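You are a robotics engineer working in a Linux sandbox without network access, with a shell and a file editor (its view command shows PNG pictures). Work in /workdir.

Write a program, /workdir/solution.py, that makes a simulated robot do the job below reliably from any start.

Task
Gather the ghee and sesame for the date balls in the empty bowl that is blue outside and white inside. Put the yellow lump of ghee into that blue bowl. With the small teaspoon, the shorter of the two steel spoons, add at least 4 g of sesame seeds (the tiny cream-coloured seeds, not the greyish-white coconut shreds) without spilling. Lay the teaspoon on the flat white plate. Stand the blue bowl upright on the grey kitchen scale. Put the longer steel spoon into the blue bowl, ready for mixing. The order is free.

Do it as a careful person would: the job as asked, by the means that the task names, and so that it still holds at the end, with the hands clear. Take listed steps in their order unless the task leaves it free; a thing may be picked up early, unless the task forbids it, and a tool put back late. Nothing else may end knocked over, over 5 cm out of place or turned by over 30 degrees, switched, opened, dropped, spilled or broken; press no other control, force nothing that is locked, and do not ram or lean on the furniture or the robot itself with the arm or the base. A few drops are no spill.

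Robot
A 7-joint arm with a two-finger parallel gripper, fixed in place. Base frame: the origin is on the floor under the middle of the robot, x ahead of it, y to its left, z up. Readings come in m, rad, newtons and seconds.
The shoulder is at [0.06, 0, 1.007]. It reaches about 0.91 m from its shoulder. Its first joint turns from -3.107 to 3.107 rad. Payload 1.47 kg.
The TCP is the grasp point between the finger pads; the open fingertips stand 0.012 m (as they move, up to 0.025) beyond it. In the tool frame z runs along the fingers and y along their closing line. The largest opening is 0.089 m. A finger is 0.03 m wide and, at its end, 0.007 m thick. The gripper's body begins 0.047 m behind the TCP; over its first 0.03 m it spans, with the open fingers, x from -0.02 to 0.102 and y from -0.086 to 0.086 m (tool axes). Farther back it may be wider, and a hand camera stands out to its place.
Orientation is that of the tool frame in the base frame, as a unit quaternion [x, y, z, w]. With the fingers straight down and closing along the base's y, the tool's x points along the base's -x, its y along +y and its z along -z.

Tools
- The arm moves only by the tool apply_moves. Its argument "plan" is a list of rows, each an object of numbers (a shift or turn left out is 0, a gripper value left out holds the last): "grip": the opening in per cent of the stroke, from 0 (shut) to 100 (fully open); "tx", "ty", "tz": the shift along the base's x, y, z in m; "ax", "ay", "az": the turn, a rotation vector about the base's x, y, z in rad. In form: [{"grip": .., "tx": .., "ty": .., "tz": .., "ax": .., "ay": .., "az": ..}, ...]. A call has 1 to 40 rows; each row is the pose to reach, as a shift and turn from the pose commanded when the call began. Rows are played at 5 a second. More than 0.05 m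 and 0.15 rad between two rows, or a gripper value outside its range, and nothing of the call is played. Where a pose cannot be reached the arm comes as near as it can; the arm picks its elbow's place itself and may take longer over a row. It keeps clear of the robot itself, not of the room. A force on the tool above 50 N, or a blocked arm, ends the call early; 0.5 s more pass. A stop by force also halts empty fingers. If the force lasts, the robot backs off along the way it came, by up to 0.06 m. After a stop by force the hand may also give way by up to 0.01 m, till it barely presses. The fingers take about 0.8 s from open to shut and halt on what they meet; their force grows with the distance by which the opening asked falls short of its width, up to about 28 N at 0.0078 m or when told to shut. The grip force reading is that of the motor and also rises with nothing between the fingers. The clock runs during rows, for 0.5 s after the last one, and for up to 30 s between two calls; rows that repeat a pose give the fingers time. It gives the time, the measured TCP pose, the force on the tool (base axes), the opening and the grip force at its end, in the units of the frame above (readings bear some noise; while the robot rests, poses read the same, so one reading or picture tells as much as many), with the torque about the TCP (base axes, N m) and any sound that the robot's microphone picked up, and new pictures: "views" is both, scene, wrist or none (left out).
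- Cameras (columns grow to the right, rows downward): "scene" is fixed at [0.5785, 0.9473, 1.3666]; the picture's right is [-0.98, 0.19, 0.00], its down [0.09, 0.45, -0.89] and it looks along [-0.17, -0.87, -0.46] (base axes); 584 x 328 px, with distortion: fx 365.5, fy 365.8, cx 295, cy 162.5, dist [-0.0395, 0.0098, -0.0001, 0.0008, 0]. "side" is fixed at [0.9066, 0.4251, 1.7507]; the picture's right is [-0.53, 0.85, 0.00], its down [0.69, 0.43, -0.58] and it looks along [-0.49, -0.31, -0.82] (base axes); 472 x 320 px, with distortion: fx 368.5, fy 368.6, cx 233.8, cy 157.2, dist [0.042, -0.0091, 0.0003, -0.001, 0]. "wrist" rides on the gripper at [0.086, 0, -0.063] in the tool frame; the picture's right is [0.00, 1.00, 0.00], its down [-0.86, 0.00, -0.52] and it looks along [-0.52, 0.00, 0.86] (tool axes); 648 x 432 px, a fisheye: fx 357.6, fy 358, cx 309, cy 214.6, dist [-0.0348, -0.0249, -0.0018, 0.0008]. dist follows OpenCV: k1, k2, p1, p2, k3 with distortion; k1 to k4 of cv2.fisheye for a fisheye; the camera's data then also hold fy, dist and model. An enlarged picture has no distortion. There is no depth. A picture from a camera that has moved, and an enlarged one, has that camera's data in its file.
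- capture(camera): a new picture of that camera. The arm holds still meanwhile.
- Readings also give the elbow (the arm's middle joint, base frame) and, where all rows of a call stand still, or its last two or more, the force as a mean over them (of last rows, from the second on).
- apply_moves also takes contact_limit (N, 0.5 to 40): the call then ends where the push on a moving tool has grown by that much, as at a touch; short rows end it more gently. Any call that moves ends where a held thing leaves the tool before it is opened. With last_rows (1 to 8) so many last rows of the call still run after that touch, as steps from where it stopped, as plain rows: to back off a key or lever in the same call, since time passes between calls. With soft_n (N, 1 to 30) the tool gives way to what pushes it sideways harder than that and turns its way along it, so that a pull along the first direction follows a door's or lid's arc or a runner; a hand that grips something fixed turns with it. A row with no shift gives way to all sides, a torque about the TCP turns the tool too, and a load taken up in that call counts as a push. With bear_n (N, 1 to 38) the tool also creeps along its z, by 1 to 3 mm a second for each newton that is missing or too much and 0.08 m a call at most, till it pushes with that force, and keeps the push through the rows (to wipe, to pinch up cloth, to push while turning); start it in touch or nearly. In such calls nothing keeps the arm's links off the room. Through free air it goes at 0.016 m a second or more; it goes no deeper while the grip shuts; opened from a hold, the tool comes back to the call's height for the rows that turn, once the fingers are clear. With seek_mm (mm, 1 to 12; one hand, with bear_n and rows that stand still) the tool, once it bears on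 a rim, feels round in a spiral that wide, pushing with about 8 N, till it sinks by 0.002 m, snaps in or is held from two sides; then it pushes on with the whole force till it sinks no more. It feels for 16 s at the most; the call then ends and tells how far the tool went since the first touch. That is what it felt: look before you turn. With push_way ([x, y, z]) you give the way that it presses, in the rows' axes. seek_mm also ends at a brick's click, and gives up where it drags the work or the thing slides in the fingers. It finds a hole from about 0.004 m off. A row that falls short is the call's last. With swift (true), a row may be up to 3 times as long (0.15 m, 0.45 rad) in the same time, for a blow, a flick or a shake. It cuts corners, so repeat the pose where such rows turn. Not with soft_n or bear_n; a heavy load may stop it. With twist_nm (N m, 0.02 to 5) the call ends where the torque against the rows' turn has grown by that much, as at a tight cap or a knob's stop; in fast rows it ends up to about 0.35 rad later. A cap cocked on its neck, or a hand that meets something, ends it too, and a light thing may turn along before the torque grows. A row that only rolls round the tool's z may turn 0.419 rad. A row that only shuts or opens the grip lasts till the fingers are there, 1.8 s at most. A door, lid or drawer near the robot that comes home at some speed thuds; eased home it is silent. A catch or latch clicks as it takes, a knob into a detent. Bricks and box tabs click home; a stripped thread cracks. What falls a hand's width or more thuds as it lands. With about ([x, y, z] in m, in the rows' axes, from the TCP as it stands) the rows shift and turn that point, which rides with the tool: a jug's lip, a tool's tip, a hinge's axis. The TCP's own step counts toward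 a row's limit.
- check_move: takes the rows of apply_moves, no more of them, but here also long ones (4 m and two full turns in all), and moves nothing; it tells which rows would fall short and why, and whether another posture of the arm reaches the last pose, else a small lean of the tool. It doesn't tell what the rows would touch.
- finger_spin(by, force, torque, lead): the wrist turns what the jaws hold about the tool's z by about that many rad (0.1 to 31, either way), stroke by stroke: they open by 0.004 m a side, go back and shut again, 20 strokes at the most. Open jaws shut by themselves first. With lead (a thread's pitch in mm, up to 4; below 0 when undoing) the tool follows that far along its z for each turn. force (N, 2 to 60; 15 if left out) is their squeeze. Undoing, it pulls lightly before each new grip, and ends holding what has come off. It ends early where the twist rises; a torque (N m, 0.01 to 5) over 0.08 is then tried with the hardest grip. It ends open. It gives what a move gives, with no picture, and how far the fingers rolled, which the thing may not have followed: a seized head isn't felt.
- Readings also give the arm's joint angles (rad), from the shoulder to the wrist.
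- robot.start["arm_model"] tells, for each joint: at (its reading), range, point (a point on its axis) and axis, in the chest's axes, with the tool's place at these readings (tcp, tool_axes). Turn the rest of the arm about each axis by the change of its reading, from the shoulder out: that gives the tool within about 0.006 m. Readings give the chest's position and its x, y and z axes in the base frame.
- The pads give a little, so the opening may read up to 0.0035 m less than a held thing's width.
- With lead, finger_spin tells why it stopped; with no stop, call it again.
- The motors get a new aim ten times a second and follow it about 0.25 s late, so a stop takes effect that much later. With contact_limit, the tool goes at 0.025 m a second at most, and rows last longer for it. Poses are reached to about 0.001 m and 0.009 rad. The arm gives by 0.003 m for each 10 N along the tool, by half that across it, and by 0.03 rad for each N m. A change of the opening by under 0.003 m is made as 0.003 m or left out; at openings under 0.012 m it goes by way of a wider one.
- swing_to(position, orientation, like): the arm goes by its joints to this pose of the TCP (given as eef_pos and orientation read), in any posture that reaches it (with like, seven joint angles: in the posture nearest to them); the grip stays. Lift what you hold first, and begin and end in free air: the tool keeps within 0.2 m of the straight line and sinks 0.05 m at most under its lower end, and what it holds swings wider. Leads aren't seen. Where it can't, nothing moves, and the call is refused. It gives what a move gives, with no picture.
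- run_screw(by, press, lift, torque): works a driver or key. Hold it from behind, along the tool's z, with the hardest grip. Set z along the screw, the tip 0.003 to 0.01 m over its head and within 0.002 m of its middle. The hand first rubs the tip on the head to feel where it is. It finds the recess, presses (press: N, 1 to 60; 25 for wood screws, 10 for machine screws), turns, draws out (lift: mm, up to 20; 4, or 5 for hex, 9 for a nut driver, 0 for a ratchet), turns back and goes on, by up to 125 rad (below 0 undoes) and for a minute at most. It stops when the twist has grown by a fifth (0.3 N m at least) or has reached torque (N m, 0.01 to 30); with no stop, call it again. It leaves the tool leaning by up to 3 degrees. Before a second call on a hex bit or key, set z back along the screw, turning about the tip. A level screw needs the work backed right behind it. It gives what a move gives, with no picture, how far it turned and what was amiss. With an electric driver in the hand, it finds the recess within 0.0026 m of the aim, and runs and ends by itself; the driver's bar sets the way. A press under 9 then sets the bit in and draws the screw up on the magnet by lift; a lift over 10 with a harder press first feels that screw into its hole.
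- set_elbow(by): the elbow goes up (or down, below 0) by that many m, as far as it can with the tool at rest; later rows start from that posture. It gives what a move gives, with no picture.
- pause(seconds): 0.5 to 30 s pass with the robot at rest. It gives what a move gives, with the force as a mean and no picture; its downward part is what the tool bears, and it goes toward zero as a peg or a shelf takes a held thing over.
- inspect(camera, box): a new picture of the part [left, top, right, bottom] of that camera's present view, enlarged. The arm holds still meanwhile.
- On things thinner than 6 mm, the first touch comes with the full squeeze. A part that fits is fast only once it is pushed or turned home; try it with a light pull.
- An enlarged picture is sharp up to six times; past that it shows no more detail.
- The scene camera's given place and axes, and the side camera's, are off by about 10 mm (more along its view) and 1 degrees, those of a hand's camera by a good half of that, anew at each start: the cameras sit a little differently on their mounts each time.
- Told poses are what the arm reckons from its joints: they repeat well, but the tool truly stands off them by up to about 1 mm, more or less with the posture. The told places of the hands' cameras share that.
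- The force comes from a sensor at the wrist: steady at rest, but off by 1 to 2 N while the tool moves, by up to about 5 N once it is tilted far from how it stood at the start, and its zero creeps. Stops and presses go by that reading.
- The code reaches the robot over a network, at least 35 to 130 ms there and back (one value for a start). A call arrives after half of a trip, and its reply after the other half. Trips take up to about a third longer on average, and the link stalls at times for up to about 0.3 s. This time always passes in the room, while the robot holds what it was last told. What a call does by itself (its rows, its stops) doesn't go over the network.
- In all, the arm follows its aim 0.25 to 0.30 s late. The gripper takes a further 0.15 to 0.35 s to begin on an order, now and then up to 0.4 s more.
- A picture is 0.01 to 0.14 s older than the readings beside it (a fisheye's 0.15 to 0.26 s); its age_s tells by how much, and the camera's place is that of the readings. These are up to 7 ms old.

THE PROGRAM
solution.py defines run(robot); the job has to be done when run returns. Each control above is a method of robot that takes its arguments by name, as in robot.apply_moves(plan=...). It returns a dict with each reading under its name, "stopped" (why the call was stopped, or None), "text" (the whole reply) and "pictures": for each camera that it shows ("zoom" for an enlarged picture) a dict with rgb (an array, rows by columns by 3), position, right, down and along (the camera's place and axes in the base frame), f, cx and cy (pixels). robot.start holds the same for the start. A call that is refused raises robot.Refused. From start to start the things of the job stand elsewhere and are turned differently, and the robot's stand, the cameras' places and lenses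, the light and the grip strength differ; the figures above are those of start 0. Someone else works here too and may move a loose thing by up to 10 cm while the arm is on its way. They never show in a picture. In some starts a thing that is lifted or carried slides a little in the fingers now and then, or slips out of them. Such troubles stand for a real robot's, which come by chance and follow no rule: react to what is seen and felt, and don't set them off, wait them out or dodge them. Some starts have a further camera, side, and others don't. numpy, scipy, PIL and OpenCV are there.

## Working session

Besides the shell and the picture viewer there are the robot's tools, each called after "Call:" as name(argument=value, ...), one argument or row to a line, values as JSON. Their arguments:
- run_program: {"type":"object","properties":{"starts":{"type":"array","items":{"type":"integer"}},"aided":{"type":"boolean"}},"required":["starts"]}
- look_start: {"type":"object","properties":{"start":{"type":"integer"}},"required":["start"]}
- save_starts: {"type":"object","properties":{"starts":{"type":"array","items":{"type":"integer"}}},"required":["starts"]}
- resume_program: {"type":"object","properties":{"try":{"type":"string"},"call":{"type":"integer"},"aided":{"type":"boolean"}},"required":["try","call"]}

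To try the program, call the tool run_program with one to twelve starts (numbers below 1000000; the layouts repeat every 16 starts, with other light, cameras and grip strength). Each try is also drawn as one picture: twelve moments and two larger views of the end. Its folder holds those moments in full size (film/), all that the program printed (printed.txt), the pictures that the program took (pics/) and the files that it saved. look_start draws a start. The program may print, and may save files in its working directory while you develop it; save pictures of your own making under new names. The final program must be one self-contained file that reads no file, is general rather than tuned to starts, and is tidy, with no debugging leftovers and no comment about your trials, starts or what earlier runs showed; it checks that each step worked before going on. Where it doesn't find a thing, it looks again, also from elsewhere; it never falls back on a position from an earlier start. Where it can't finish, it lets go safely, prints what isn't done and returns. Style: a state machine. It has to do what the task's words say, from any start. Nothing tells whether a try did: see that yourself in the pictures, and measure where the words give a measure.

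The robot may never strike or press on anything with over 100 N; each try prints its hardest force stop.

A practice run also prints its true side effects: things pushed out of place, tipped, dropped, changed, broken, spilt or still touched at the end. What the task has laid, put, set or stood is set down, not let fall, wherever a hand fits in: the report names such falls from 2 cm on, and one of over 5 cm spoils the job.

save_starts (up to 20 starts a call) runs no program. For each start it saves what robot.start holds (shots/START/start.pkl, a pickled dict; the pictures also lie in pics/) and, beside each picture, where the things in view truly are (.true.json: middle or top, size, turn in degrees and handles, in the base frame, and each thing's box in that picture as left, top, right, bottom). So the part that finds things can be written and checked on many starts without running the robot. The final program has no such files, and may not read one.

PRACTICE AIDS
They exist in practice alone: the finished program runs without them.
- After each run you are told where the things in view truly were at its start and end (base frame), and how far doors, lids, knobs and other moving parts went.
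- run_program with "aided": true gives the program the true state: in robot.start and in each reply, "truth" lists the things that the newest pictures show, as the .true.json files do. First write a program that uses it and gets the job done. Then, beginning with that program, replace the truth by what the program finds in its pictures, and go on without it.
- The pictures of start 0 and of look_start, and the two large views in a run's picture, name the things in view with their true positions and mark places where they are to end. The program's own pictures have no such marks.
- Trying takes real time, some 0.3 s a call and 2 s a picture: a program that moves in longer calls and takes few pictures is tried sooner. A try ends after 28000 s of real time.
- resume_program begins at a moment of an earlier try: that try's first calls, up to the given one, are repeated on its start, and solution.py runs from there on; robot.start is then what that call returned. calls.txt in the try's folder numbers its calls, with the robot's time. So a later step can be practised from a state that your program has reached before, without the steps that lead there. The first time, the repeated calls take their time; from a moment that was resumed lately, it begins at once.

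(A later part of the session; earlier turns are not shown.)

```bash
cd /workdir; cat dev/src/30_view.py dev/src/40_outline.py dev/src/60_kitchen.py
```

```text
# ---------------------------------------------------------------- pictures

def slope_of(image, blur):
    smooth = cv2.GaussianBlur(image, (0, 0), blur)
    return np.dstack(np.gradient(smooth)[::-1]) * np.float32(blur + 0.5)


def lookup(image, pixels):
    grid = pixels.astype(np.float32).reshape(-1, pixels.shape[-2], 2)
    values = cv2.remap(image, grid, None, cv2.INTER_LINEAR)
    return values.reshape(pixels.shape[:-1] + image.shape[2:])


class View:
    """One picture of the hand camera; maps between points in the room and its pixels."""

    def __init__(self, picture, hand, gap, mount=np.eye(4), cast=np.ones(3)):
        self.picture, self.hand, self.gap = picture, hand, gap
        self.rgb = (picture["rgb"] / cast).astype(np.float32)
        axes = np.column_stack([picture[name] for name in ("right", "down", "along")])
        self.told = pose_of(picture["position"], Rotation.from_matrix(axes).as_matrix())
        self.pose = self.told @ mount
        self.focal = np.array([picture["f"], picture.get("fy", picture["f"])])
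        self.centre = np.array([picture["cx"], picture["cy"]])
        self.fisheye = picture.get("model") == "fisheye"
        self.shade = np.log(self.rgb.mean(axis=2) + 25)
        self.clear = self.clear_pixels()
        for finger in finger_points(gap, margin=0.002):
            self.hide(transform(hand, finger))
        self.slopes = {blur: slope_of(self.shade, blur) for blur in (0.8, 2.0)}

    def project(self, points):
        local = (np.asarray(points) - self.pose[:3, 3]) @ self.pose[:3, :3]
        across = np.linalg.norm(local[..., :2], axis=-1) + 1e-9
        angle = np.minimum(np.arctan2(across, local[..., 2]), 1.3)
        if self.fisheye:
            radius = angle * np.polyval(np.r_[self.picture["dist"][::-1], 1], angle ** 2)
        else:
            radius = np.tan(angle)
        return self.centre + self.focal * local[..., :2] * (radius / across)[..., None]

    def clear_pixels(self):
        """Where the picture shows the room rather than its own border or the lens's."""
        clear = np.zeros(self.shade.shape, np.float32)
        cv2.circle(clear, tuple(self.centre.astype(int)), int(0.92 * self.focal[0]), 1, -1)
        return cv2.erode(clear, np.ones((5, 5)), borderValue=0)

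    def hide(self, points):
        """Pass over the part of the picture that a body round these points covers."""
        pixels = np.clip(self.project(points), -4000, 4000).astype(np.int32)
        cv2.fillConvexPoly(self.clear, cv2.convexHull(pixels), 0)

    def sample(self, image, points):
        """The image's values where these points of the room appear."""
        return lookup(image, self.project(points))

    def sees(self, points):
        return self.sample(self.clear, points) > 0.99

    def colours(self, points):
        """The colours of those points that are in view."""
        return self.sample(self.rgb, points)[self.sees(points)]


class Grid:
    """A level square of points; sampling a view on it gives a picture from straight above."""

    def __init__(self, centre, half, step):
        self.step = step
        offsets = step * np.arange(-round(half / step), round(half / step) + 1)
        x, y = np.meshgrid(offsets, offsets)
        self.points = np.asarray(centre) + np.dstack([x, y, np.zeros_like(x)])


def calibrate(views):
    """The camera's true seat on the hand: the one that makes the views agree on the worktop."""
    centre = np.mean([view.pose[:3, 3] for view in views], axis=0)
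    grid = Grid(at_height(centre, COUNTER), 0.5, 0.0015)
    maps = []
    for view in views:
        shade = view.sample(view.shade, grid.points)
        bright = cv2.dilate(cv2.GaussianBlur(shade, (0, 0), 2), np.ones((7, 7))) > math.log(125)
        steep = np.linalg.norm(grid.points - view.pose[:3, 3], axis=2) < 1.45 * (
            view.pose[2, 3] - COUNTER)
        grain = cv2.GaussianBlur(shade, (0, 0), 1) - cv2.GaussianBlur(shade, (0, 0), 6)
        maps.append((grain, view.sees(grid.points) & steep & ~bright))
    size, play, matches = 13, 13, []
    for a, b in itertools.combinations(range(len(views)), 2):
        shared = cv2.erode((maps[a][1] & maps[b][1]).astype(np.uint8),
                           np.ones((2 * size + 1,) * 2), borderValue=0)
        for row, column in 18 * np.argwhere(shared[::18, ::18]):
            if min(row, column) < size + play or max(row, column) >= len(shared) - size - play:
                continue
            patch = maps[a][0][row - size:row + size + 1, column - size:column + size + 1]
            field = maps[b][0][row - size - play:row + size + play + 1,
                               column - size - play:column + size + play + 1]
            likeness = cv2.matchTemplate(field, patch, cv2.TM_CCOEFF_NORMED)
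            _, best, _, (x, y) = cv2.minMaxLoc(likeness)
            if best > 0.6 and 0 < min(x, y) and max(x, y) < 2 * play:
                shift = [x - play + peak_offset(likeness[y, x - 1:x + 2]),
                         y - play + peak_offset(likeness[y - 1:y + 2, x]), 0]
                point = grid.points[row, column]
                matches.append(((views[a], point), (views[b], point + grid.step * np.array(shift))))
    if len(matches) < 30:
        return None
    told = np.array([[view.told for view, _ in match] for match in matches])
    rays = np.array([[(point - view.pose[:3, 3]) @ view.pose[:3, :3] for view, point in match]
                     for match in matches])

    def mount(values):
        return pose_of(values[:3], rotation(values[3:]))

    def residuals(values):
        cameras = told @ mount(values)
        way = np.einsum("...ij,...j", cameras[..., :3, :3], rays)
        hits = cameras[..., :3, 3] + way * ((COUNTER - cameras[..., 2, 3]) / way[..., 2])[..., None]
        prior = values / [0.03, 0.03, 0.03, 0.05, 0.05, 0.05]
        return np.r_[(hits[:, 0] - hits[:, 1])[:, :2].ravel() / 0.0006, prior]

    fit = least_squares(residuals, np.zeros(6), loss="soft_l1", x_scale=0.01)
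    fit = least_squares(residuals, fit.x, loss="cauchy", x_scale=0.01)
    return mount(fit.x) if np.mean(np.abs(fit.fun) < 2) > 0.6 else None


def peak_offset(three):
    """Where a parabola through three neighbouring values has its top."""
    return 0.5 * (three[0] - three[2]) / min(three[0] - 2 * three[1] + three[2], -1e-9)


def colour_cast(views):
    """How the camera shows white, taken from the lightest surfaces that are not burnt out."""
    colours = np.vstack([view.rgb[::3, ::3].reshape(-1, 3) for view in views])
    colours = colours[colours.max(axis=1) < 245]
    white = np.median(colours[colours.min(axis=1) > np.percentile(colours.min(axis=1), 96)], axis=0)
    return white / white.mean()


# ---------------------------------------------------------------- outlines

Sighting = namedtuple("Sighting", "pose score")


class Outline:
    """The edge of a thing in its own frame, run round anticlockwise as seen from above.

    `lighter` tells that the thing is lighter than what lies round it, `least` how much of
    the edge has to be in view for a full score, `rolls` the ways in which it may rest.
    """

    def __init__(self, corners, turns=1, lighter=True, least=0.5, count=120, rolls=(0,)):
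        corners = np.vstack([corners, corners[:1]])
        length = np.r_[0, np.cumsum(np.linalg.norm(np.diff(corners, axis=0), axis=1))]
        stations = np.linspace(0, length[-1], count, endpoint=False)
        self.points, self.ahead = (
            np.column_stack([np.interp(s % length[-1], length, c) for c in corners.T])
            for s in (stations, stations + 0.001))
        self.turns, self.lighter, self.least, self.rolls = turns, lighter, least, rolls
        self.faint = 0.08 if lighter else 0.03
        self.middle = self.points[:, 2].mean() * UP
        self.steps = (0.002, 0.002, 0.0007 * (len(rolls) > 1), 0, 0, 0.03 * (turns > 1))

    def evidence(self, view, poses, blur=0.8):
        """For each pose and edge point: how well the picture shows it, and whether it could."""
        turned = np.swapaxes(poses[..., :3, :3], -1, -2)
        pixels, ahead = (view.project(points @ turned + poses[..., None, :3, 3])
                         for points in (self.points, self.ahead))
        along = ahead - pixels
        along /= np.linalg.norm(along, axis=-1, keepdims=True) + 1e-9
        slope = lookup(view.slopes[blur], pixels)
        inward = slope[..., 0] * along[..., 1] - slope[..., 1] * along[..., 0]
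        if not self.lighter:
            inward = np.abs(inward) - np.abs(np.sum(slope * along, axis=-1))
        clear = lookup(view.clear, pixels)
        return clear * inward / (np.linalg.norm(slope, axis=-1) + self.faint), clear

    def score(self, views, poses, blur=0.8):
        """The mean evidence; an edge that is mostly hidden counts for less."""
        shown, clear = np.mean([self.evidence(view, poses, blur) for view in views], axis=0)
        return shown.mean(axis=-1) / np.maximum(clear.mean(axis=-1), self.least)

    def fit(self, views, pose, steps, pivot=np.zeros(3)):
        """Climb to the best pose nearby. Steps: shifts along and turns about the own axes."""
        choices = [(-step, 0, step) if step else (0,) for step in steps]
        moves = np.array(list(itertools.product(*choices)))
        for scale, blur in ((1, 2.0), (0.5, 2.0), (0.25, 0.8), (0.12, 0.8), (0.06, 0.8)):
            nudges = np.tile(np.eye(4), (len(moves), 1, 1))
            nudges[:, :3, :3] = Rotation.from_rotvec(scale * moves[:, 3:]).as_matrix()
            nudges[:, :3, 3] = scale * moves[:, :3] + pivot - nudges[:, :3, :3] @ pivot
            for _ in range(5):
                scores = self.score(views, pose @ nudges, blur)
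                if scores.max() <= scores[len(moves) // 2]:
                    break
                pose = pose @ nudges[scores.argmax()]
        return Sighting(pose, float(self.score(views, pose)))

    def search(self, view, centre, half, count=3):
        """The likeliest level places round a centre, the best first."""
        step, size = 0.002, np.abs(self.points[:, :2]).max()
        grid = Grid(centre + self.middle, half + size, step)
        slope = slope_of(view.sample(view.shade, grid.points), 1.0).view(np.complex64)[..., 0]
        field = slope / (np.abs(slope) + self.faint) * view.sees(grid.points)
        power = 1 if self.lighter else 2
        shape = (cv2.getOptimalDFTSize(len(field)),) * 2
        spectrum = fft2(field ** power, shape)
        places = (self.points[:, 0] + 1j * self.points[:, 1]) / step
        inward = 1j * ((self.ahead - self.points) @ [1, 1j, 0]) / 0.001
        best, yaws = np.full(field.shape, -np.inf), np.zeros(field.shape)
        for yaw in np.linspace(0, 2 * math.pi, self.turns, endpoint=False):
            cells = places * np.exp(1j * yaw)
            stencil = np.zeros(shape, np.complex64)
            np.add.at(stencil, (np.rint(cells.imag).astype(int), np.rint(cells.real).astype(int)),
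                      (inward * np.exp(1j * yaw)) ** power)
            match = ifft2(spectrum * fft2(stencil).conj()).real[:len(field), :len(field)]
            yaws[match > best] = yaw
            best = np.maximum(best, match)
        best[np.abs(grid.points - centre)[..., :2].max(axis=2) > half] = -np.inf
        found = []
        for _ in range(count):
            cell = np.unravel_index(best.argmax(), best.shape)
            fits = [self.fit([view], pose_of(grid.points[cell] - axes @ self.middle, axes), self.steps)
                    for axes in (attitude(yaws[cell], 0, roll) for roll in self.rolls)]
            found.append(max(fits, key=lambda fit: fit.score + 0.6 * fit.pose[2, 2]))
            best[np.linalg.norm(grid.points - grid.points[cell], axis=2) < 0.3 * size] = -np.inf
        return sorted(found, key=lambda sighting: -sighting.score)


def ring(radius, height, count=72):
    angles = np.linspace(0, 2 * math.pi, count, endpoint=False)
    return np.array([radius * heading(angle) + height * UP for angle in angles])


def disc(radius, height):
    return np.vstack([ring(r, height, 48) for r in np.linspace(radius / 8, radius, 8)])


# ---------------------------------------------------------------- looking round

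class Eye:
    """The hand camera."""

    def __init__(self, arm):
        self.arm = arm
        self.mount, self.cast = np.eye(4), np.ones(3)
        self.seat = inverse(arm.pose) @ self.view(arm.robot.start["pictures"]["wrist"]).pose

    def view(self, picture):
        return View(picture, self.arm.pose, self.arm.gap, self.mount, self.cast)

    def look(self):
        return self.view(self.arm.robot.capture(camera="wrist")["pictures"]["wrist"])

    def look_from_above(self, point, distance, twist=0.0):
        """Take the empty hand to where the camera faces the point, and look."""
        for pitch in (0.54, 0.35, 0.7, 0.2, 0.85, 1.0):
            axes = hand_axes(self.arm.kin.azimuth(point) + twist, pitch)
            pose = pose_of(point - axes @ (self.seat[:3, 3] + distance * self.seat[:3, 2]), axes)
            if self.arm.kin.reaches(pose):
                self.arm.travel(pose, STROKE)
                break
        return self.look()

    def calibrate(self, views):
        """Learn the camera's seat and colour cast; returns the views set right."""
        mount = calibrate(views)
        if mount is not None:
            self.mount = mount
        self.cast = colour_cast(views)
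        return [View(view.picture, view.hand, view.gap, self.mount, self.cast) for view in views]


class Kitchen:
    """What is known of the worktop: where things stand, and what room they leave."""

    # Views over the worktop: azimuth and distance from the shoulder, and the hand's twist.
    NEAR_VIEWS = ((1.0, 0.53, 0.0), (0.65, 0.50, 1.2), (0.3, 0.50, -1.2), (-0.05, 0.55, 0.0))
    FAR_VIEWS = ((-0.45, 0.55, 0.0), (0.05, 0.70, 0.5), (0.5, 0.38, 0.0), (0.5, 0.68, -0.5),
                 (0.9, 0.70, 0.0), (1.3, 0.50, 0.0))

    def __init__(self, eye):
        self.eye = eye
        self.plate, self.bowl, self.scale, self.ghee = Plate(), BlueBowl(), Scale(), Ghee()
        self.sesame = SmallBowl("sesame")
        self.teaspoon = Spoon("teaspoon", 0.140, grip_share=0.585)
        self.long_spoon = Spoon("long spoon", 0.189, grip_share=0.5)
        self.teaspoon.other, self.long_spoon.other = self.long_spoon, self.teaspoon
        self.sesame.rivals = [self.plate, self.bowl]
        self.other_bowls = []

    def view_over(self, azimuth, distance, twist):
        point = at_height(self.eye.arm.kin.shoulder + distance * heading(azimuth), COUNTER)
        return self.eye.look_from_above(point, 0.42, twist)

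    def survey(self):
        """Look over the worktop and note where each thing shows best."""
        views = self.eye.calibrate([self.view_over(*place) for place in self.NEAR_VIEWS])
        for thing in (self.plate, self.scale, self.bowl, self.sesame, self.ghee,
                      self.teaspoon, self.long_spoon):
            sightings = [self.sight(thing, view, view.pose[:3, 3], 0.3) for view in views]
            best = max(filter(None, sightings), key=lambda s: s.score, default=None)
            thing.pose = best.pose if best else None
        if self.sesame.pose is not None:
            guess, self.sesame.pose = self.sesame.position, None
            views.append(self.eye.look_from_above(guess, 0.26))
            sighting = self.sight(self.sesame, views[-1], guess, 0.19)
            self.sesame.pose = sighting.pose if sighting else None
        for view in views:
            for rim in self.sesame.rims(view, at_height(view.pose[:3, 3], COUNTER), 0.3):
                if rim.score > 0.6 and all(apart(rim.pose[:3, 3], dish.position) > 0.08
                                           for dish in self.dishes()):
                    self.other_bowls.append(SmallBowl("small bowl", rim.pose))

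    def dishes(self):
        known = [dish for dish in (self.plate, self.bowl, self.sesame) if dish.pose is not None]
        return known + [bowl for bowl in self.other_bowls
                        if all(dish.clearance(bowl.position) > 0 for dish in known)]

    def knows_places(self):
        return all(t.pose is not None for t in (self.plate, self.bowl, self.sesame, self.scale))

    def holds(self, dish, thing, within):
        """Whether the thing was last seen this near to the dish's middle."""
        return (dish.pose is not None and thing.pose is not None
                and apart(thing.position, dish.position) < within)

    def ghee_offset(self):
        """Where the ghee lies from the middle of the blue bowl, if it is in there."""
        inside = self.holds(self.bowl, self.ghee, 0.05)
        return self.ghee.position - self.bowl.position if inside else np.zeros(3)

    def support(self, thing, point):
        """The height of what the thing would stand on at this point."""
        if isinstance(thing, (Ghee, Spoon)):
            for dish in (self.plate, self.bowl):
                if dish.pose is not None and apart(point, dish.position) < 0.6 * dish.radius:
                    return dish.position[2] + dish.floor
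        if thing is not self.scale and self.scale.pose is not None:
            if self.scale.clearance(at_height(point, COUNTER)) < 0:
                return COUNTER + self.scale.height
        return COUNTER

    def sight(self, thing, view, point, half):
        """Find a thing in a view, at the height of what it stands on there."""
        height = self.support(thing, point) if half < 0.2 else COUNTER
        sighting = thing.find(view, at_height(point, height), half)
        if sighting:
            found = sighting.pose[:3, 3]
            if abs(self.support(thing, found) - height) > 0.002:
                sighting = thing.find(view, at_height(found, self.support(thing, found)), 0.03)
        return sighting

    def spot(self, thing, view, half=0.13):
        """Look for a thing near its last place. Returns whether it was seen."""
        sighting = self.sight(thing, view, thing.position, half)
        if sighting:
            thing.pose = sighting.pose
        return bool(sighting)

    def seek(self, thing, near=None):
        """Look for a thing with the empty hand: over its likeliest place, then everywhere."""
        if thing.pose is not None:
            near = thing.position
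        for distance, twist in ((0.30, 0.0), (0.36, 1.0), (0.36, -1.0)) if near is not None else ():
            view = self.eye.look_from_above(near, distance, twist)
            sighting = self.sight(thing, view, near, 0.55 * distance)
            if sighting:
                thing.pose = sighting.pose
                return
        for place in self.NEAR_VIEWS + self.FAR_VIEWS:
            view = self.view_over(*place)
            sighting = self.sight(thing, view, view.pose[:3, 3], 0.3)
            if sighting:
                thing.pose = sighting.pose
                return
        thing.pose = None
        raise Trouble(f"the {thing.name} is nowhere to be seen")

    def clearance(self, points, spare=()):
        """How far these points keep from the dishes and the scale, but for those spared."""
        things = [t for t in self.dishes() + [self.scale] if t.pose is not None and t not in spare]
        return min((thing.clearance(points).min() for thing in things), default=1.0)

    def trespass(self, points, spare=()):
        """How far a way through these points leads over the dishes."""
        return sum(np.maximum(dish.radius + 0.04 - np.linalg.norm(
            (points - dish.position)[:, :2], axis=1), 0).mean()
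            for dish in self.dishes() if dish not in spare)
```

```bash
cd /workdir; cat dev/src/50_things.py; cat dev/hooks.py dev/setup.py dev/lg.sh dev/show.py; ls runs | tail -8
```

```text
# ---------------------------------------------------------------- the things

class Thing:
    """Something on the worktop. Its pose is where it was last seen, or None.

    `find` looks for it round a centre that lies at the height of its foot, `body` holds points
    on its surface and `clearance` tells how far points keep from it.
    """

    def __init__(self, name):
        self.name, self.pose = name, None

    @property
    def position(self):
        return self.pose[:3, 3]

    def hide_in(self, view, pose):
        view.hide(transform(pose, 1.06 * self.body))

    def expected(self, sighting):
        """Whether it shows where it was last seen or left; there less evidence will do."""
        return self.pose is not None and apart(sighting.pose[:3, 3], self.position) < 0.015

    def find(self, view, centre, half):
        for sighting in self.outline.search(view, centre, half):
            if (sighting.score > 0.72 * self.convincing and self.expected(sighting)
                    or sighting.score > self.convincing and self.looks_right(view, *sighting)):
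                return Sighting(pose_of(at_height(sighting.pose[:3, 3], centre[2]),
                                        sighting.pose[:3, :3]), sighting.score)
        return None


class Dish(Thing):
    convincing = 0.58

    def __init__(self, name, radius, height, floor):
        super().__init__(name)
        self.radius, self.height, self.floor = radius, height, floor
        self.outline = Outline(ring(radius, height + 0.0005), least=0.4)
        self.body = np.vstack([ring(share * radius, level * height, 16)
                               for share, level in ((0.5, 0), (0.7, 0.3), (0.85, 0.52), (1, 1))])

    def clearance(self, points):
        local = points - self.position
        return np.maximum(np.hypot(local[..., 0], local[..., 1]) - self.radius,
                          local[..., 2] - self.height)


class Plate(Dish):
    def __init__(self):
        super().__init__("plate", 0.100, 0.020, 0.005)

    def looks_right(self, view, pose, score):
        """White from its brim to well inside."""
        inner, brim = (view.colours(transform(pose, ring(r, 0.012))) for r in (0.055, 0.09))
        return min(len(inner), len(brim)) > 8 and np.median(inner) > 0.7 * np.median(brim) > 60


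class BlueBowl(Dish):
    def __init__(self):
        super().__init__("blue bowl", 0.075, 0.068, 0.009)

    def looks_right(self, view, pose, score):
        """Blue along its rim."""
        rings = transform(pose, [ring(r, self.height) for r in np.arange(0.072, 0.082, 0.001)])
        red, _, blue = np.moveaxis(view.sample(view.rgb, rings), -1, 0)
        blueness = ((blue - red) / (blue + red + 20)).max(axis=0)[view.sees(rings).all(axis=0)]
        return len(blueness) > 8 and np.percentile(blueness, 75) > 0.1


class SmallBowl(Dish):
    SEED_LEVEL = 0.040

    def __init__(self, name, pose=None):
        super().__init__(name, 0.058, 0.049, 0.006)
        self.pose, self.rivals = pose, []

    def rims(self, view, centre, half):
        return [rim for rim in self.outline.search(view, centre, half, count=9) if rim.score > 0.4]

    def creaminess(self, view, pose):
        """How warm and grainy the content is; zero unless it is as light as the white rim."""
        surface = transform(pose, disc(0.036, self.SEED_LEVEL))
        content = view.colours(surface)
        rim = view.colours(transform(pose, ring(0.055, self.height - 0.001)))
        if len(content) < 100 or len(rim) < 20:
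            return 0.0
        content = content / np.percentile(rim, 80, axis=0)
        if np.percentile(content.mean(axis=1), 30) < 0.8:
            return 0.0
        red, green, blue = np.median(content, axis=0)
        shade = np.log(view.rgb[..., 2] + 20)
        grain = cv2.GaussianBlur(shade, (0, 0), 0.9) - cv2.GaussianBlur(shade, (0, 0), 2.2)
        return (red - blue) / green + 10 * np.median(np.abs(view.sample(grain, surface)))

    def find(self, view, centre, half):
        """The small bowl that holds the sesame; the score tells how creamy its content is."""
        bowls = []
        for rim in self.rims(view, centre, half):
            if self.expected(rim):
                return Sighting(rim.pose, 1.0)
            if rim.score > 0.55 and all(dish.clearance(rim.pose[:3, 3]) > 0
                                       for dish in self.rivals if dish.pose is not None):
                bowls.append(Sighting(rim.pose, self.creaminess(view, rim.pose)))
        best = max(bowls, key=lambda bowl: bowl.score, default=None)
        return best if best and best.score > 0.08 else None


class Scale(Thing):
    """Its x runs from the display toward the far end."""

    HALF = np.array([0.110, 0.085])
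    height = 0.018
    PAN = np.array([0.015, 0.0, height])
    convincing = 0.5

    def __init__(self):
        super().__init__("scale")
        corners = ring(0.018, self.height, 32) @ attitude(0.01).T
        corners[:, :2] += np.sign(corners[:, :2]) * (self.HALF - 0.018)
        self.outline = Outline(corners, turns=90, least=0.35, count=160)

    def looks_right(self, view, pose, score):
        """An even grey inside its edge."""
        top = view.colours(transform(pose, self.outline.points * [0.85, 0.85, 1]))
        return len(top) > 20 and np.ptp(np.median(top, axis=0)) < 0.2 * np.median(top)

    def find(self, view, centre, half):
        sighting = super().find(view, centre, half)
        if sighting is None:
            return None
        poses = [sighting.pose, sighting.pose @ pose_of(np.zeros(3), attitude(math.pi))]
        if self.pose is not None:
            return Sighting(max(poses, key=lambda p: p[:3, 0] @ self.pose[:3, 0]), sighting.score)
        panel = np.array([(x, y, self.height) for x in np.arange(-0.1, -0.06, 0.002)
                          for y in np.arange(-0.065, 0.065, 0.002)])
        ends = [view.colours(transform(pose, panel)) for pose in poses]
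        if min(map(len, ends)) < 0.6 * len(panel):
            return None
        darkest = [np.percentile(end.mean(axis=1), 2) for end in ends]
        return Sighting(poses[np.argmin(darkest)], sighting.score)

    def clearance(self, points):
        local = (points - self.position) @ self.pose[:3, :3]
        return np.maximum((np.abs(local[..., :2]) - self.HALF).max(axis=-1),
                          local[..., 2] - self.height)


class Ghee(Thing):
    RADIUS, HEIGHT = 0.028, 0.033

    def __init__(self):
        super().__init__("ghee")
        self.body = np.vstack([ring(self.RADIUS, 0, 12), ring(self.RADIUS, 0.015, 12),
                               ring(0.6 * self.RADIUS, self.HEIGHT, 12)])

    def find(self, view, centre, half):
        """A round patch of clear yellow and of the lump's size."""
        grid = Grid(centre + UP * self.HEIGHT / 2, half + 2 * self.RADIUS, 0.0015)
        colours = cv2.GaussianBlur(view.sample(view.rgb, grid.points), (0, 0), 1)
        red, green, blue = np.moveaxis(colours + 1, -1, 0)
        yellow = (blue < 0.78 * green) & (green > 0.76 * red) & (green > 60) & view.sees(grid.points)
        yellow = cv2.morphologyEx(yellow.astype(np.uint8), cv2.MORPH_CLOSE, np.ones((3, 3)))
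        yellow = cv2.morphologyEx(yellow, cv2.MORPH_OPEN, np.ones((7, 7)))
        found = []
        for contour in cv2.findContours(yellow, cv2.RETR_EXTERNAL, cv2.CHAIN_APPROX_NONE)[0]:
            patch = cv2.fillConvexPoly(np.zeros_like(yellow), cv2.convexHull(contour), 1) > 0
            size = patch.sum() * grid.step ** 2 / (math.pi * self.RADIUS ** 2)
            middle = at_height(grid.points[patch].mean(axis=0), centre[2])
            r, g, b = np.median(colours[patch], axis=0)
            pure = g > 100 and b < 0.72 * g and g - b > 0.655 * (r - b) and 0.55 < size < 1.7
            sighting = Sighting(pose_of(middle, np.eye(3)), min(size, 1 / size))
            if np.abs(middle - centre).max() < half and (
                    pure or sighting.score > 0.4 and self.expected(sighting)):
                found.append(sighting)
        return max(found, key=lambda sighting: sighting.score, default=None)


class Spoon(Thing):
    """Its x runs toward the tip, from the point under its middle where it lies on a top."""

    # Distance from the tip, half width and height of the edge, as shares of the length.
    EDGE = np.array([
        (0.000, 0.025, 0.064), (0.021, 0.054, 0.063), (0.057, 0.079, 0.062), (0.107, 0.098, 0.061),
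        (0.164, 0.105, 0.061), (0.214, 0.099, 0.066), (0.264, 0.077, 0.072), (0.300, 0.049, 0.079),
        (0.321, 0.021, 0.084), (0.386, 0.016, 0.093), (0.460, 0.018, 0.087), (0.604, 0.024, 0.057),
        (0.746, 0.031, 0.029), (0.820, 0.033, 0.016), (0.929, 0.035, 0.014), (0.971, 0.032, 0.018),
        (0.993, 0.018, 0.021), (1.000, 0.004, 0.021)])
    convincing = 0.55

    def __init__(self, name, length, grip_share):
        super().__init__(name)
        self.length, self.other = length, None
        left = length * (self.EDGE * [-1, 1, 1] + [0.5, 0, 0]) * [0.996, 1, 1] - [0, 0.0003, 0]
        corners = np.vstack([left, left[::-1] * [1, -1, 1]])
        self.outline = Outline(corners, turns=90, lighter=False, least=0.6, rolls=(0, -0.25, 0.25))
        self.held_outline = Outline(corners, lighter=False, least=0.3, count=200)
        in_head = self.outline.points[:, 0] > self.spine(0.31)[0]
        self.head, self.handle = self.outline.points[in_head], self.outline.points[~in_head]
        self.tip, self.grip = self.spine(0), self.spine(grip_share)
        self.body = np.vstack([self.outline.points[::4], self.spine(0.18) * [1, 1, 0]])

    def spine(self, share):
        """The point on the middle line at this share of the length from the tip."""
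        return self.length * np.array(
            [0.5 - share, 0, np.interp(share, self.EDGE[:, 0], self.EDGE[:, 2])])

    def warmth(self, view, pose):
        """For points all over its hollow: how much redder than blue they show."""
        middle = self.spine(0.16)
        hollow = np.vstack([middle + (self.head - middle) * math.sqrt(share)
                            for share in np.linspace(0.02, 0.7, 14)])
        red, green, blue = view.sample(view.rgb, transform(pose, hollow)).T
        return (red - blue) / np.maximum(green, 90)

    def hide_in(self, view, pose):
        for part in (self.head, self.handle):
            view.hide(transform(pose, part * [1.03, 1.2, 1]))

    def looks_right(self, view, pose, score):
        """With its head in view, steel grey, and no better seen as the other spoon."""
        if view.sees(transform(pose, self.head)).mean() < 0.6:
            return False
        steel = view.colours(transform(pose, [self.spine(s) for s in np.linspace(0.1, 0.95, 30)]))
        if len(steel) < 5 or np.ptp(np.median(steel, axis=0)) > 0.4 * np.median(steel):
            return False
        outward = np.cross(self.outline.ahead - self.outline.points, UP) / 0.001
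        ground = view.colours(transform(pose, self.outline.points + 0.007 * outward))
        dark, light = np.percentile(ground.mean(axis=1) + 25, (20, 80))
        if score < 0.64 and light > 2 * dark:
            return False
        return self.other.outline.search(view, pose[:3, 3], 0.04, count=1)[0].score < score




# ---- development hooks (not part of the final program)
import pickle, traceback, time
LOG = dict(views=[], state='', truth={})
NAMES = {'plate': 'side plate', 'blue bowl': 'cereal bowl', 'scale': 'kitchen scale', 'ghee': 'ghee lump', 'sesame': 'sesame bowl', 'teaspoon': 'teaspoon', 'long spoon': 'spoon'}
def dlog(*a):
    with open('log.txt', 'a') as f: print(*a, file=f)
def f3(v): return np.round(np.asarray(v, float), 3).tolist()
class Spy:
    def __init__(s, robot): s.r = robot; s.start = robot.start; s.Refused = robot.Refused; s.job = None
    def __getattr__(s, name):
        def call(**kw):
            rep = getattr(s.r, name)(**kw)
            if 'truth' in rep and rep.get('pictures'): LOG['truth'] = {t['name']: t for t in rep['truth']}
            if name in ('capture', 'inspect'):
                j = s.job; pic = list(rep['pictures'].values())[0]
                LOG['views'].append(dict(tag=LOG['state'], kind=name, pic=pic, truth=rep.get('truth'), pose=j.arm.pose, gap=j.arm.gap, mount=j.eye.mount, cast=j.eye.cast,
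                                         load=j.hand.load and j.hand.load.name, seat=j.hand.seat))
                dlog('   pic', len(LOG['views']) - 1, name)
            else:
                dlog('  ', name, len(kw.get('plan', [])), 't', rep['time_s'], 'p', f3(rep['eef_pos']), 'F', rep['ft_force'], 'gap', rep['finger_gap'], 'gf', rep['grip_force'], 'q7', rep['joint angles'][6], 'q3', rep['joint angles'][2], (rep['stopped'] or '')[:90])
            return rep
        return call
def versus(name, pose, lift=0):
    t = LOG['truth'].get(NAMES.get(name))
    if not t: return ''
    c = np.array(t['centre']); mid = transform(pose, [0, 0, lift])
    return f"err {f3(mid - c)} yaw {math.degrees(bearing(pose[:3, 0])):.0f}/{t.get('yaw')} tilt {math.degrees(math.acos(min(1, pose[2, 2]))):.0f}/{t.get('tilt')}"
MID = {'plate': .01, 'blue bowl': .034, 'scale': .009, 'ghee': .014, 'sesame': .025, 'teaspoon': .007, 'long spoon': .009}
_sight = Kitchen.sight
def sight(self, thing, view, point, half):
    s = _sight(self, thing, view, point, half)
    if s or half < 0.25: dlog('   sight', thing.name, s and (round(s.score, 2), f3(s.pose[:3, 3])), versus(thing.name, s.pose, MID[thing.name]) if s else '')
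    return s
Kitchen.sight = sight
_track = Hand.track_spoon
def track(self, view):
    old = self.seat; ok = _track(self, view)
    d = inverse(old) @ self.seat
    dlog('   track', ok, round(float(self.load.held_outline.score([view], self.load_pose)), 2), 'moved', f3(transform(d, self.load.grip) - self.load.grip), f3(rotation_vector(d[:3, :3])), 'angles', f3(hand_angles(self.seat[:3, :3].T)), versus(self.load.name, self.load_pose, MID[self.load.name]))
    return ok
Hand.track_spoon = track
def _state(name):
    fn = getattr(Job, name)
    def state(self):
        LOG['state'] = name; dlog(name, self.arm.reading['time_s'])
        try: return fn(self)
        except Trouble as t: dlog('TROUBLE', t); raise
    state.__name__ = name; setattr(Job, name, state)
for _n in [n for n in vars(Job) if n.startswith(('take_', 'put_', 'lay_')) and n != 'take_spoon' or n in ('survey', 'scoop', 'pour', 'recover', 'withdraw', 'check')]: _state(_n)
def zoom_at(job, points, pad=6):
    v = job.eye.look(); p = v.project(points); lo, hi = p.min(0) - pad, p.max(0) + pad
    c, r = (lo + hi) / 2, (hi - lo).max() / 2
    return job.robot.inspect(camera='wrist', box=[int(max(0, c[0] - r)), int(max(0, c[1] - r)), int(min(648, c[0] + r)), int(min(432, c[1] + r))])
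def read_scale(job):
    k = job.kitchen; LOG['state'] = 'final'
    for tw in (1.0, -1.0): job.eye.look_from_above(k.bowl.position + .03 * UP, 0.27, tw)
    LOG['state'] = 'display'
    P = transform(k.scale.pose, [-0.085, 0, 0.018])
    job.eye.look_from_above(P - 0.03 * k.scale.pose[:3, 0], 0.3)
    rep = zoom_at(job, P + ring(0.045, 0)); cv2.imwrite('display.png', cv2.resize(rep['pictures']['zoom']['rgb'][:, :, ::-1], (160, 160), interpolation=cv2.INTER_AREA))
def run(robot):
    spy = Spy(robot); job = spy.job = Job(spy)
    try:
        setup(job); job.run()
        if job.hand.load is None: read_scale(job)
    except Exception: print(traceback.format_exc())
    pickle.dump(LOG['views'], open('views.pkl', 'wb'))
    print('tries', list(job.tries.values()), 'scoops', job.scoops, 'seeds', round(job.seeds_poured, 1), LOG.get('cov'), 't', job.arm.reading['time_s'])
def setup(job):
    w = job.weigh_spoonful
    def weigh(view):
        g = w(view); c = float(np.mean(job.hand.load.warmth(view, job.hand.load_pose) > job.hand.bare_warmth + .09)); dlog('   covered', round(c, 2), round(g, 2))
        if LOG['state'] == 'scoop': LOG.setdefault('cov', []).append(round(c, 2))
        return g
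    job.weigh_spoonful = weigh
grep -v "apply_moves\|swing_to" /workdir/runs/$1*/log.txt | awk '/^   pic/{p=$2; next} {print (p!=""? "["p"]":"") $0; p=""}' | sed 's/np.float[0-9]*//g' | cut -c1-${4:-190} | sed -n "$2,$3p"
exec(open('/workdir/dev/env.py').read())
D=loadv(sys.argv[1]); cols=int(sys.argv[2]); s=float(sys.argv[3]); k=kitchen(); ims=[]
print([(i,x['tag']) for i,x in enumerate(D)] if len(sys.argv)<5 else '')
for i in map(int,sys.argv[4:]):
    x=D[i]; v=x['view']; im=u8(v.rgb*(0.6+0.4*v.clear[...,None]))
    if x['load'] and 'spoon' in x['load']: draw(im,v,thing_of(k,x['load']).held_outline,x['pose']@x['seat'])
    im=cv2.resize(im,None,fx=s*432/im.shape[0],fy=s*432/im.shape[0],interpolation=cv2.INTER_AREA); cv2.putText(im,f"{i} {x['tag']}",(4,14),0,.45,(0,255,0),1); ims.append(im)
if ims: cv2.imwrite('/workdir/v/m.jpg',tile(ims,cols))
014_start114
014_start20
015_start105
015_start108
015_start109
015_start111
015_start112
015_start114
```

```bash
cd /workdir; bash dev/lg.sh 015_start105 1 140 170; cat dev/env.py
```

```text
survey 0.0
[3]   sight plate (0.86, [0.319, 0.319, 0.9]) err [0.001, 0.001, 0.0] yaw 0/-45.0 tilt 0/0
   sight plate (0.8, [0.319, 0.318, 0.9]) err [0.001, 0.0, 0.0] yaw 0/-45.0 tilt 0/0
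   sight plate (0.86, [0.318, 0.317, 0.9]) err [0.0, -0.001, 0.0] yaw 0/-45.0 tilt 0/0
   sight scale (0.75, [0.415, 0.584, 0.9]) 
   sight blue bowl (0.81, [0.411, 0.106, 0.9]) err [0.001, 0.0, 0.0] yaw 0/28.0 tilt 0/0
   sight blue bowl (0.81, [0.411, 0.106, 0.9]) err [0.001, 0.0, 0.0] yaw 0/28.0 tilt 0/0
   sight blue bowl (0.64, [0.409, 0.107, 0.9]) err [-0.001, 0.001, 0.0] yaw 0/28.0 tilt 0/0
   sight sesame ((0.25), [0.688, 0.213, 0.9]) err [0.0, -0.0, 0.0] yaw 0/-45.0 tilt 0/0
   sight sesame ((0.29), [0.688, 0.212, 0.9]) err [0.0, -0.001, 0.0] yaw 0/-45.0 tilt 0/0
   sight ghee ((0.92), [0.318, 0.32, 0.905]) err [-0.001, 0.002, 0.0] yaw 0/None tilt 0/None
   sight ghee ((0.96), [0.319, 0.319, 0.905]) err [0.0, 0.001, 0.0] yaw 0/None tilt 0/None
   sight teaspoon (0.71, [0.537, 0.453, 0.9]) err [0.003, 0.0, 0.0] yaw -139/-140.0 tilt 0/0
   sight teaspoon (0.79, [0.536, 0.454, 0.9]) err [0.002, 0.001, 0.0] yaw -140/-140.0 tilt 0/0
   sight long spoon (0.77, [0.678, 0.02, 0.9]) err [0.001, -0.001, 0.0] yaw -75/-76.0 tilt 0/0
   sight long spoon (0.73, [0.677, 0.02, 0.9]) err [0.0, -0.001, 0.0] yaw -76/-76.0 tilt 0/0
[4]   sight sesame ((0.34), [0.689, 0.212, 0.9]) err [0.001, -0.001, 0.0] yaw 0/-45.0 tilt 0/0
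take_ghee 27.5
[5]   sight ghee ((0.93), [0.319, 0.318, 0.905]) err [-0.0, -0.0, 0.0] yaw 0/None tilt 0/None
put_ghee 48.0
TROUBLE stopped in row 15: the held thing left the tool; the commanded pose is now the measured one
recover 51.6
[6]   sight ghee ((0.83), [0.41, 0.117, 0.909]) err [0.001, 0.001, 0.0] yaw 0/None tilt 0/None
take_ghee 58.9
take_teaspoon 58.9
[7]   sight teaspoon (0.77, [0.536, 0.452, 0.9]) err [0.002, -0.001, 0.0] yaw -139/-140.0 tilt 0/0
[8]   track True 0.75 moved [0.0, 0.001, -0.0] [0.0, 0.008, -0.014] angles [-3.124, 0.135, 0.005] err [0.001, 0.0, -0.0] yaw -140/-140.0 tilt 0/0
lay_teaspoon 73.5
[9]   track True 0.73 moved [-0.002, -0.001, -0.0] [0.0, -0.092, 0.017] angles [-3.142, 0.226, 0.005] err [-0.0, -0.001, 0.004] yaw 143/144.0 tilt 5/9
   sight plate (0.82, [0.318, 0.317, 0.9]) err [-0.0, -0.001, 0.0] yaw 0/-45.0 tilt 0/0
[10]   sight teaspoon (0.66, [0.318, 0.317, 0.905]) err [0.0, -0.001, -0.001] yaw 145/146.0 tilt 14/18
take_teaspoon 87.2
[11]   sight teaspoon (0.6, [0.32, 0.318, 0.905]) err [0.002, 0.0, -0.001] yaw 145/146.0 tilt 14/18
TROUBLE the fingers missed the teaspoon
recover 103.7
take_teaspoon 107.4
[12]   sight teaspoon (0.63, [0.321, 0.319, 0.905]) err [0.002, -0.0, -0.001] yaw 145/146.0 tilt 14/18
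TROUBLE the fingers missed the teaspoon
recover 120.1
take_teaspoon 123.6
[13]   sight teaspoon (0.71, [0.321, 0.321, 0.905]) err [0.001, 0.0, -0.001] yaw 141/141.0 tilt 14/13
[14]   sight teaspoon (0.67, [0.322, 0.321, 0.905]) err [0.002, 0.001, -0.001] yaw 141/141.0 tilt 14/13
TROUBLE the fingers missed the teaspoon
recover 141.4
take_teaspoon 144.9
[15]   sight teaspoon (0.65, [0.326, 0.326, 0.905]) err [0.003, -0.0, -0.001] yaw 146/147.0 tilt 14/18
[16]   sight teaspoon (0.61, [0.326, 0.327, 0.905]) err [0.002, 0.0, -0.001] yaw 146/147.0 tilt 14/18
TROUBLE the fingers missed the teaspoon
recover 162.2
take_teaspoon 165.8
[17]   sight teaspoon (0.62, [0.327, 0.328, 0.905]) err [0.002, 0.001, -0.001] yaw 146/147.0 tilt 14/18
TROUBLE the fingers missed the teaspoon
recover 178.4
take_teaspoon 181.8
[18]   sight teaspoon (0.6, [0.329, 0.331, 0.905]) err [0.002, -0.0, -0.001] yaw 143/144.0 tilt 14/18
TROUBLE the fingers missed the teaspoon
recover 194.1
take_teaspoon 197.5
[19]   sight teaspoon (0.67, [0.329, 0.332, 0.905]) err [0.001, 0.0, -0.001] yaw 145/145.0 tilt 14/13
[20]   sight teaspoon (0.66, [0.329, 0.332, 0.905]) err [0.001, 0.001, -0.001] yaw 145/145.0 tilt 14/13
TROUBLE the fingers missed the teaspoon
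recover 215.5
take_teaspoon 218.9
[21]   sight teaspoon (0.61, [0.331, 0.333, 0.905]) err [0.002, -0.002, -0.001] yaw 147/148.0 tilt 14/18
TROUBLE the fingers missed the teaspoon
recover 231.5
take_teaspoon 234.8
[22]   sight teaspoon (0.64, [0.327, 0.333, 0.905]) err [0.001, 0.001, -0.001] yaw 153/154.0 tilt 14/18
[23]   sight teaspoon (0.63, [0.327, 0.333, 0.905]) err [0.001, 0.001, -0.001] yaw 153/154.0 tilt 14/18
TROUBLE the fingers missed the teaspoon
recover 252.8
take_teaspoon 256.2
[24]   sight teaspoon (0.65, [0.329, 0.337, 0.905]) err [0.001, 0.0, -0.001] yaw 146/145.0 tilt 14/13
[25]   sight teaspoon (0.67, [0.329, 0.337, 0.905]) err [0.001, -0.0, -0.001] yaw 145/145.0 tilt 14/13
TROUBLE the fingers missed the teaspoon
recover 273.8
take_teaspoon 277.1
[26]   sight teaspoon (0.57, [0.33, 0.338, 0.905]) err [0.002, 0.0, -0.001] yaw 146/147.0 tilt 14/0
TROUBLE the fingers missed the teaspoon
recover 289.1
take_bowl 292.7
[27]   sight blue bowl (0.75, [0.413, 0.107, 0.9]) err [0.003, 0.001, 0.0] yaw 0/28.0 tilt 0/0
put_bowl 305.2
[28]   sight scale (0.8, [0.414, 0.584, 0.9]) err [0.001, -0.0, 0.0] yaw 49/-41.0 tilt 0/0
[29]   sight blue bowl (0.54, [0.426, 0.599, 0.918]) err [0.0, 0.002, 0.0] yaw 0/68.0 tilt 0/0
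[30]   sight ghee ((0.83), [0.419, 0.605, 0.927]) err [0.0, 0.001, 0.0] yaw 0/None tilt 0/None
take_long_spoon 324.3
[31]   sight long spoon (0.8, [0.677, 0.024, 0.9]) err [-0.0, 0.003, 0.0] yaw -76/-76.0 tilt 0/0
[32]   track True 0.8 moved [-0.0, 0.0, -0.0] [0.0, 0.006, -0.006] angles [-3.132, 0.001, -0.002] err [0.0, 0.004, 0.0] yaw -76/-76.0 tilt 0/0
put_long_spoon 337.1
TROUBLE stopped in row 14: the held thing left the tool; the commanded pose is now the measured one
recover 340.9
[33]   sight long spoon (0.69, [0.539, 0.248, 0.9]) err [0.001, -0.0, -0.0] yaw -72/-72.0 tilt 14/14
take_long_spoon 349.2
[34]   sight long spoon (0.72, [0.54, 0.251, 0.9]) err [0.002, 0.003, -0.0] yaw -72/-72.0 tilt 14/14
[35]   track True 0.8 moved [0.0, 0.001, -0.0] [0.0, 0.033, -0.021] angles [-3.118, 0.12, 0.006] err [-0.0, 0.002, -0.001] yaw -74/-73.0 tilt 14/13
put_long_spoon 363.7
[36]   track True 0.75 moved [-0.001, 0.0, -0.0] [-0.0, -0.014, 0.006] angles [-3.124, 0.133, 0.005] err [0.0, 0.003, 0.001] yaw -75/-76.0 tilt 27/27
   sight blue bowl (0.61, [0.427, 0.596, 0.918]) err [0.001, -0.001, 0.0] yaw 0/68.0 tilt 0/0
[37]withdraw 382.8
import glob,pickle,time,sys,os
exec(''.join(open(f).read() for f in sorted(glob.glob('/workdir/dev/src/*.py'))))
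np.set_printoptions(precision=4,suppress=True,linewidth=170)
RUNS=sorted(glob.glob('/workdir/runs/01[01]_start*/data.pkl'))
def load(f):
    d=pickle.load(open(f,'rb')); T={}
    for x in d: T.update({t['name']:t for t in x['truth']})
    return d,T
def views_of(d,mount=np.eye(4)): return [View(x['pic'],x['pose'],x['gap'],mount) for x in d]
def cal(f):
    c=f.replace('data.pkl','mount.npy')
    if not os.path.exists(c):
        d,T=load(f); np.save(c,calibrate(views_of(d[:4])))
    return np.load(c)
def u8(a): return np.clip(a,0,255).astype(np.uint8)[:,:,::-1].copy()
def tile(ims,cols):
    h=max(i.shape[0] for i in ims); w=max(i.shape[1] for i in ims)
    ims=[np.pad(i,((0,h-i.shape[0]),(0,w-i.shape[1]),(0,0))) for i in ims]; ims+=[ims[0]*0]*(-len(ims)%cols)
    return np.vstack([np.hstack(ims[i:i+cols]) for i in range(0,len(ims),cols)])
def draw(im,v,o,pose,col=(0,255,0),s=1):
    for p in v.project(transform(pose,o.points)): cv2.circle(im,tuple(np.rint((p+.5)*s-.5).astype(int)),1 if s>1 else 0,col,-1)
    return im
def loadv(run):
    D=pickle.load(open(glob.glob(f'/workdir/runs/{run}*/views.pkl')[0],'rb'))
    for x in D:
        x['view']=View(x['pic'],x['pose'],x['gap'],x['mount'],x['cast']); x['T']={t['name']:t for t in x['truth'] or []}
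    return D
def kitchen():
    return Kitchen(None)
def thing_of(k,name): return {t.name:t for t in (k.plate,k.bowl,k.scale,k.ghee,k.sesame,k.teaspoon,k.long_spoon)}[name]
```

```bash
cd /workdir; grep -n -B8 "missed the teaspoon" runs/015_start105/log.txt | grep -v "pic\|^--" | cut -c1-170 | head -40; ls runs/015_start105 runs/015_start105/film; cat runs/015_start105/printed.txt | tail -20 | cut -c1-400
```

```text
86-   swing_to 0 t 93.7 p [0.354, 0.322, 1.09] F [0.1, 0.1, -0.2] gap 0.0889 gf 0.1 q7 -1.745 q3 -0.066 
87-   apply_moves 6 t 95.5 p [0.354, 0.322, 1.0] F [0.1, 0.1, 0.0] gap 0.0889 gf 0.0 q7 -1.766 q3 -0.051 
89-   sight teaspoon (0.6, [0.32, 0.318, 0.905]) err [0.002, 0.0, -0.001] yaw 145/146.0 tilt 14/18
90-   apply_moves 4 t 97.8 p [0.348, 0.32, 0.976] F [0.0, 0.1, 0.1] gap 0.022 gf 0.0 q7 -1.775 q3 -0.042 
91-   apply_moves 11 t 100.7 p [0.338, 0.316, 0.937] F [0.0, -0.2, 0.8] gap 0.022 gf 0.0 q7 -1.775 q3 -0.031 stopped in row 11: the force on the tool changed by as much a
92-   apply_moves 4 t 102.1 p [0.338, 0.316, 0.938] F [0.2, 0.2, 0.0] gap 0.022 gf 0.1 q7 -1.775 q3 -0.031 
93-   apply_moves 2 t 103.7 p [0.338, 0.316, 0.939] F [0.2, 0.0, 2.8] gap 0.0 gf 20.2 q7 -1.777 q3 -0.031 
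94:TROUBLE the fingers missed the teaspoon
100-   swing_to 0 t 109.8 p [0.356, 0.323, 1.09] F [0.1, 0.1, -0.2] gap 0.0199 gf 0.0 q7 -1.744 q3 -0.019 
101-   apply_moves 6 t 111.6 p [0.355, 0.324, 1.001] F [0.1, -0.2, 0.0] gap 0.0889 gf 0.1 q7 -1.777 q3 -0.005 
103-   sight teaspoon (0.63, [0.321, 0.319, 0.905]) err [0.002, -0.0, -0.001] yaw 145/146.0 tilt 14/18
104-   apply_moves 4 t 113.9 p [0.349, 0.322, 0.977] F [0.4, -0.1, 0.0] gap 0.022 gf 0.1 q7 -1.763 q3 0.003 
105-   apply_moves 12 t 117.1 p [0.338, 0.317, 0.936] F [-0.1, -0.3, 0.7] gap 0.022 gf 0.1 q7 -1.777 q3 0.014 stopped in row 12: the force on the tool changed by as much 
106-   apply_moves 4 t 118.5 p [0.338, 0.317, 0.938] F [0.1, 0.0, 0.0] gap 0.022 gf 0.1 q7 -1.777 q3 0.014 
107-   apply_moves 2 t 120.1 p [0.339, 0.317, 0.939] F [0.4, 0.2, 2.6] gap 0.0 gf 20.1 q7 -1.777 q3 0.014 
108:TROUBLE the fingers missed the teaspoon
119-   swing_to 0 t 131.5 p [0.326, 0.285, 1.09] F [0.2, 0.1, 0.2] gap 0.0886 gf 0.0 q7 -1.843 q3 0.01 
120-   apply_moves 6 t 133.3 p [0.326, 0.285, 1.0] F [0.1, 0.1, -0.1] gap 0.0886 gf 0.0 q7 -1.888 q3 0.019 
122-   sight teaspoon (0.67, [0.322, 0.321, 0.905]) err [0.002, 0.001, -0.001] yaw 141/141.0 tilt 14/13
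123-   apply_moves 4 t 135.6 p [0.327, 0.294, 0.976] F [0.1, 0.1, 0.1] gap 0.0217 gf 0.1 q7 -1.89 q3 0.037 
124-   apply_moves 12 t 138.6 p [0.329, 0.305, 0.936] F [0.1, 0.0, 0.5] gap 0.022 gf 0.0 q7 -1.904 q3 0.049 stopped in row 12: the force on the tool changed by as much as
125-   apply_moves 4 t 140.0 p [0.329, 0.305, 0.937] F [0.0, 0.0, -0.1] gap 0.0217 gf 0.1 q7 -1.906 q3 0.049 
126-   apply_moves 2 t 141.4 p [0.329, 0.305, 0.939] F [0.1, -0.4, 2.6] gap 0.0 gf 21.3 q7 -1.906 q3 0.047 
127:TROUBLE the fingers missed the teaspoon
138-   swing_to 0 t 152.8 p [0.363, 0.332, 1.09] F [0.0, -0.1, -0.5] gap 0.0889 gf 0.0 q7 -1.749 q3 0.056 
139-   apply_moves 6 t 154.6 p [0.362, 0.332, 1.0] F [0.1, -0.1, -0.1] gap 0.0889 gf 0.0 q7 -1.768 q3 0.068 
141-   sight teaspoon (0.61, [0.326, 0.327, 0.905]) err [0.002, 0.0, -0.001] yaw 146/147.0 tilt 14/18
142-   apply_moves 4 t 156.3 p [0.354, 0.329, 0.977] F [0.2, 0.0, 0.0] gap 0.022 gf 0.1 q7 -1.773 q3 0.073 
143-   apply_moves 12 t 159.5 p [0.344, 0.325, 0.937] F [-0.3, -0.6, 0.8] gap 0.022 gf 0.2 q7 -1.775 q3 0.084 stopped in row 12: the force on the tool changed by as much 
144-   apply_moves 4 t 160.8 p [0.344, 0.325, 0.938] F [0.1, 0.0, -0.2] gap 0.022 gf 0.0 q7 -1.775 q3 0.084 
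145-   apply_moves 2 t 162.2 p [0.344, 0.326, 0.939] F [0.2, 0.0, 2.4] gap 0.0 gf 20.1 q7 -1.775 q3 0.084 
146:TROUBLE the fingers missed the teaspoon
152-   swing_to 0 t 168.2 p [0.361, 0.332, 1.091] F [0.0, -0.2, -0.3] gap 0.0199 gf 0.0 q7 -1.744 q3 0.096 
153-   apply_moves 6 t 170.0 p [0.361, 0.333, 1.0] F [0.0, -0.1, -0.3] gap 0.0886 gf 0.2 q7 -1.766 q3 0.106 
155-   sight teaspoon (0.62, [0.327, 0.328, 0.905]) err [0.002, 0.001, -0.001] yaw 146/147.0 tilt 14/18
156-   apply_moves 4 t 172.3 p [0.355, 0.331, 0.977] F [0.0, -0.2, -0.1] gap 0.0217 gf 0.0 q7 -1.768 q3 0.112 
157-   apply_moves 12 t 175.5 p [0.345, 0.327, 0.936] F [0.0, -0.2, 0.7] gap 0.0217 gf 0.0 q7 -1.773 q3 0.122 stopped in row 12: the force on the tool changed by as much 
158-   apply_moves 4 t 176.8 p [0.344, 0.327, 0.938] F [0.2, -0.1, 0.0] gap 0.0217 gf 0.1 q7 -1.773 q3 0.122 
159-   apply_moves 2 t 178.4 p [0.345, 0.327, 0.939] F [0.6, 0.2, 2.5] gap 0.0 gf 21.0 q7 -1.775 q3 0.12 
160:TROUBLE the fingers missed the teaspoon
runs/015_start105:
calls.txt
display.png
film
film.png
log.txt
pics
printed.txt
solution.py
views.pkl

runs/015_start105/film:
00_0s.png
01_26s.png
02_45s.png
03_69s.png
04_96s.png
05_120s.png
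06_143s.png
07_178s.png
08_221s.png
09_279s.png
10_327s.png
11_398s.png
Trouble in put_ghee: stopped in row 15: the held thing left the tool; the commanded pose is now the measured one
Trouble in take_teaspoon: the fingers missed the teaspoon
Trouble in take_teaspoon: the fingers missed the teaspoon
Trouble in take_teaspoon: the fingers missed the teaspoon
Trouble in take_teaspoon: the fingers missed the teaspoon
Trouble in take_teaspoon: the fingers missed the teaspoon
Trouble in take_teaspoon: the fingers missed the teaspoon
Trouble in take_teaspoon: the fingers missed the teaspoon
Trouble in take_teaspoon: the fingers missed the teaspoon
Trouble in take_teaspoon: the fingers missed the teaspoon
Trouble in take_teaspoon: the fingers missed the teaspoon
Trouble in take_teaspoon: the fingers missed the teaspoon
Trouble in put_long_spoon: stopped in row 14: the held thing left the tool; the commanded pose is now the measured one
Not done: the sesame in the blue bowl; the teaspoon on the plate
tries [2, 6, 6, 1, 2] scoops 0 seeds 0.0 None t 397.5
```

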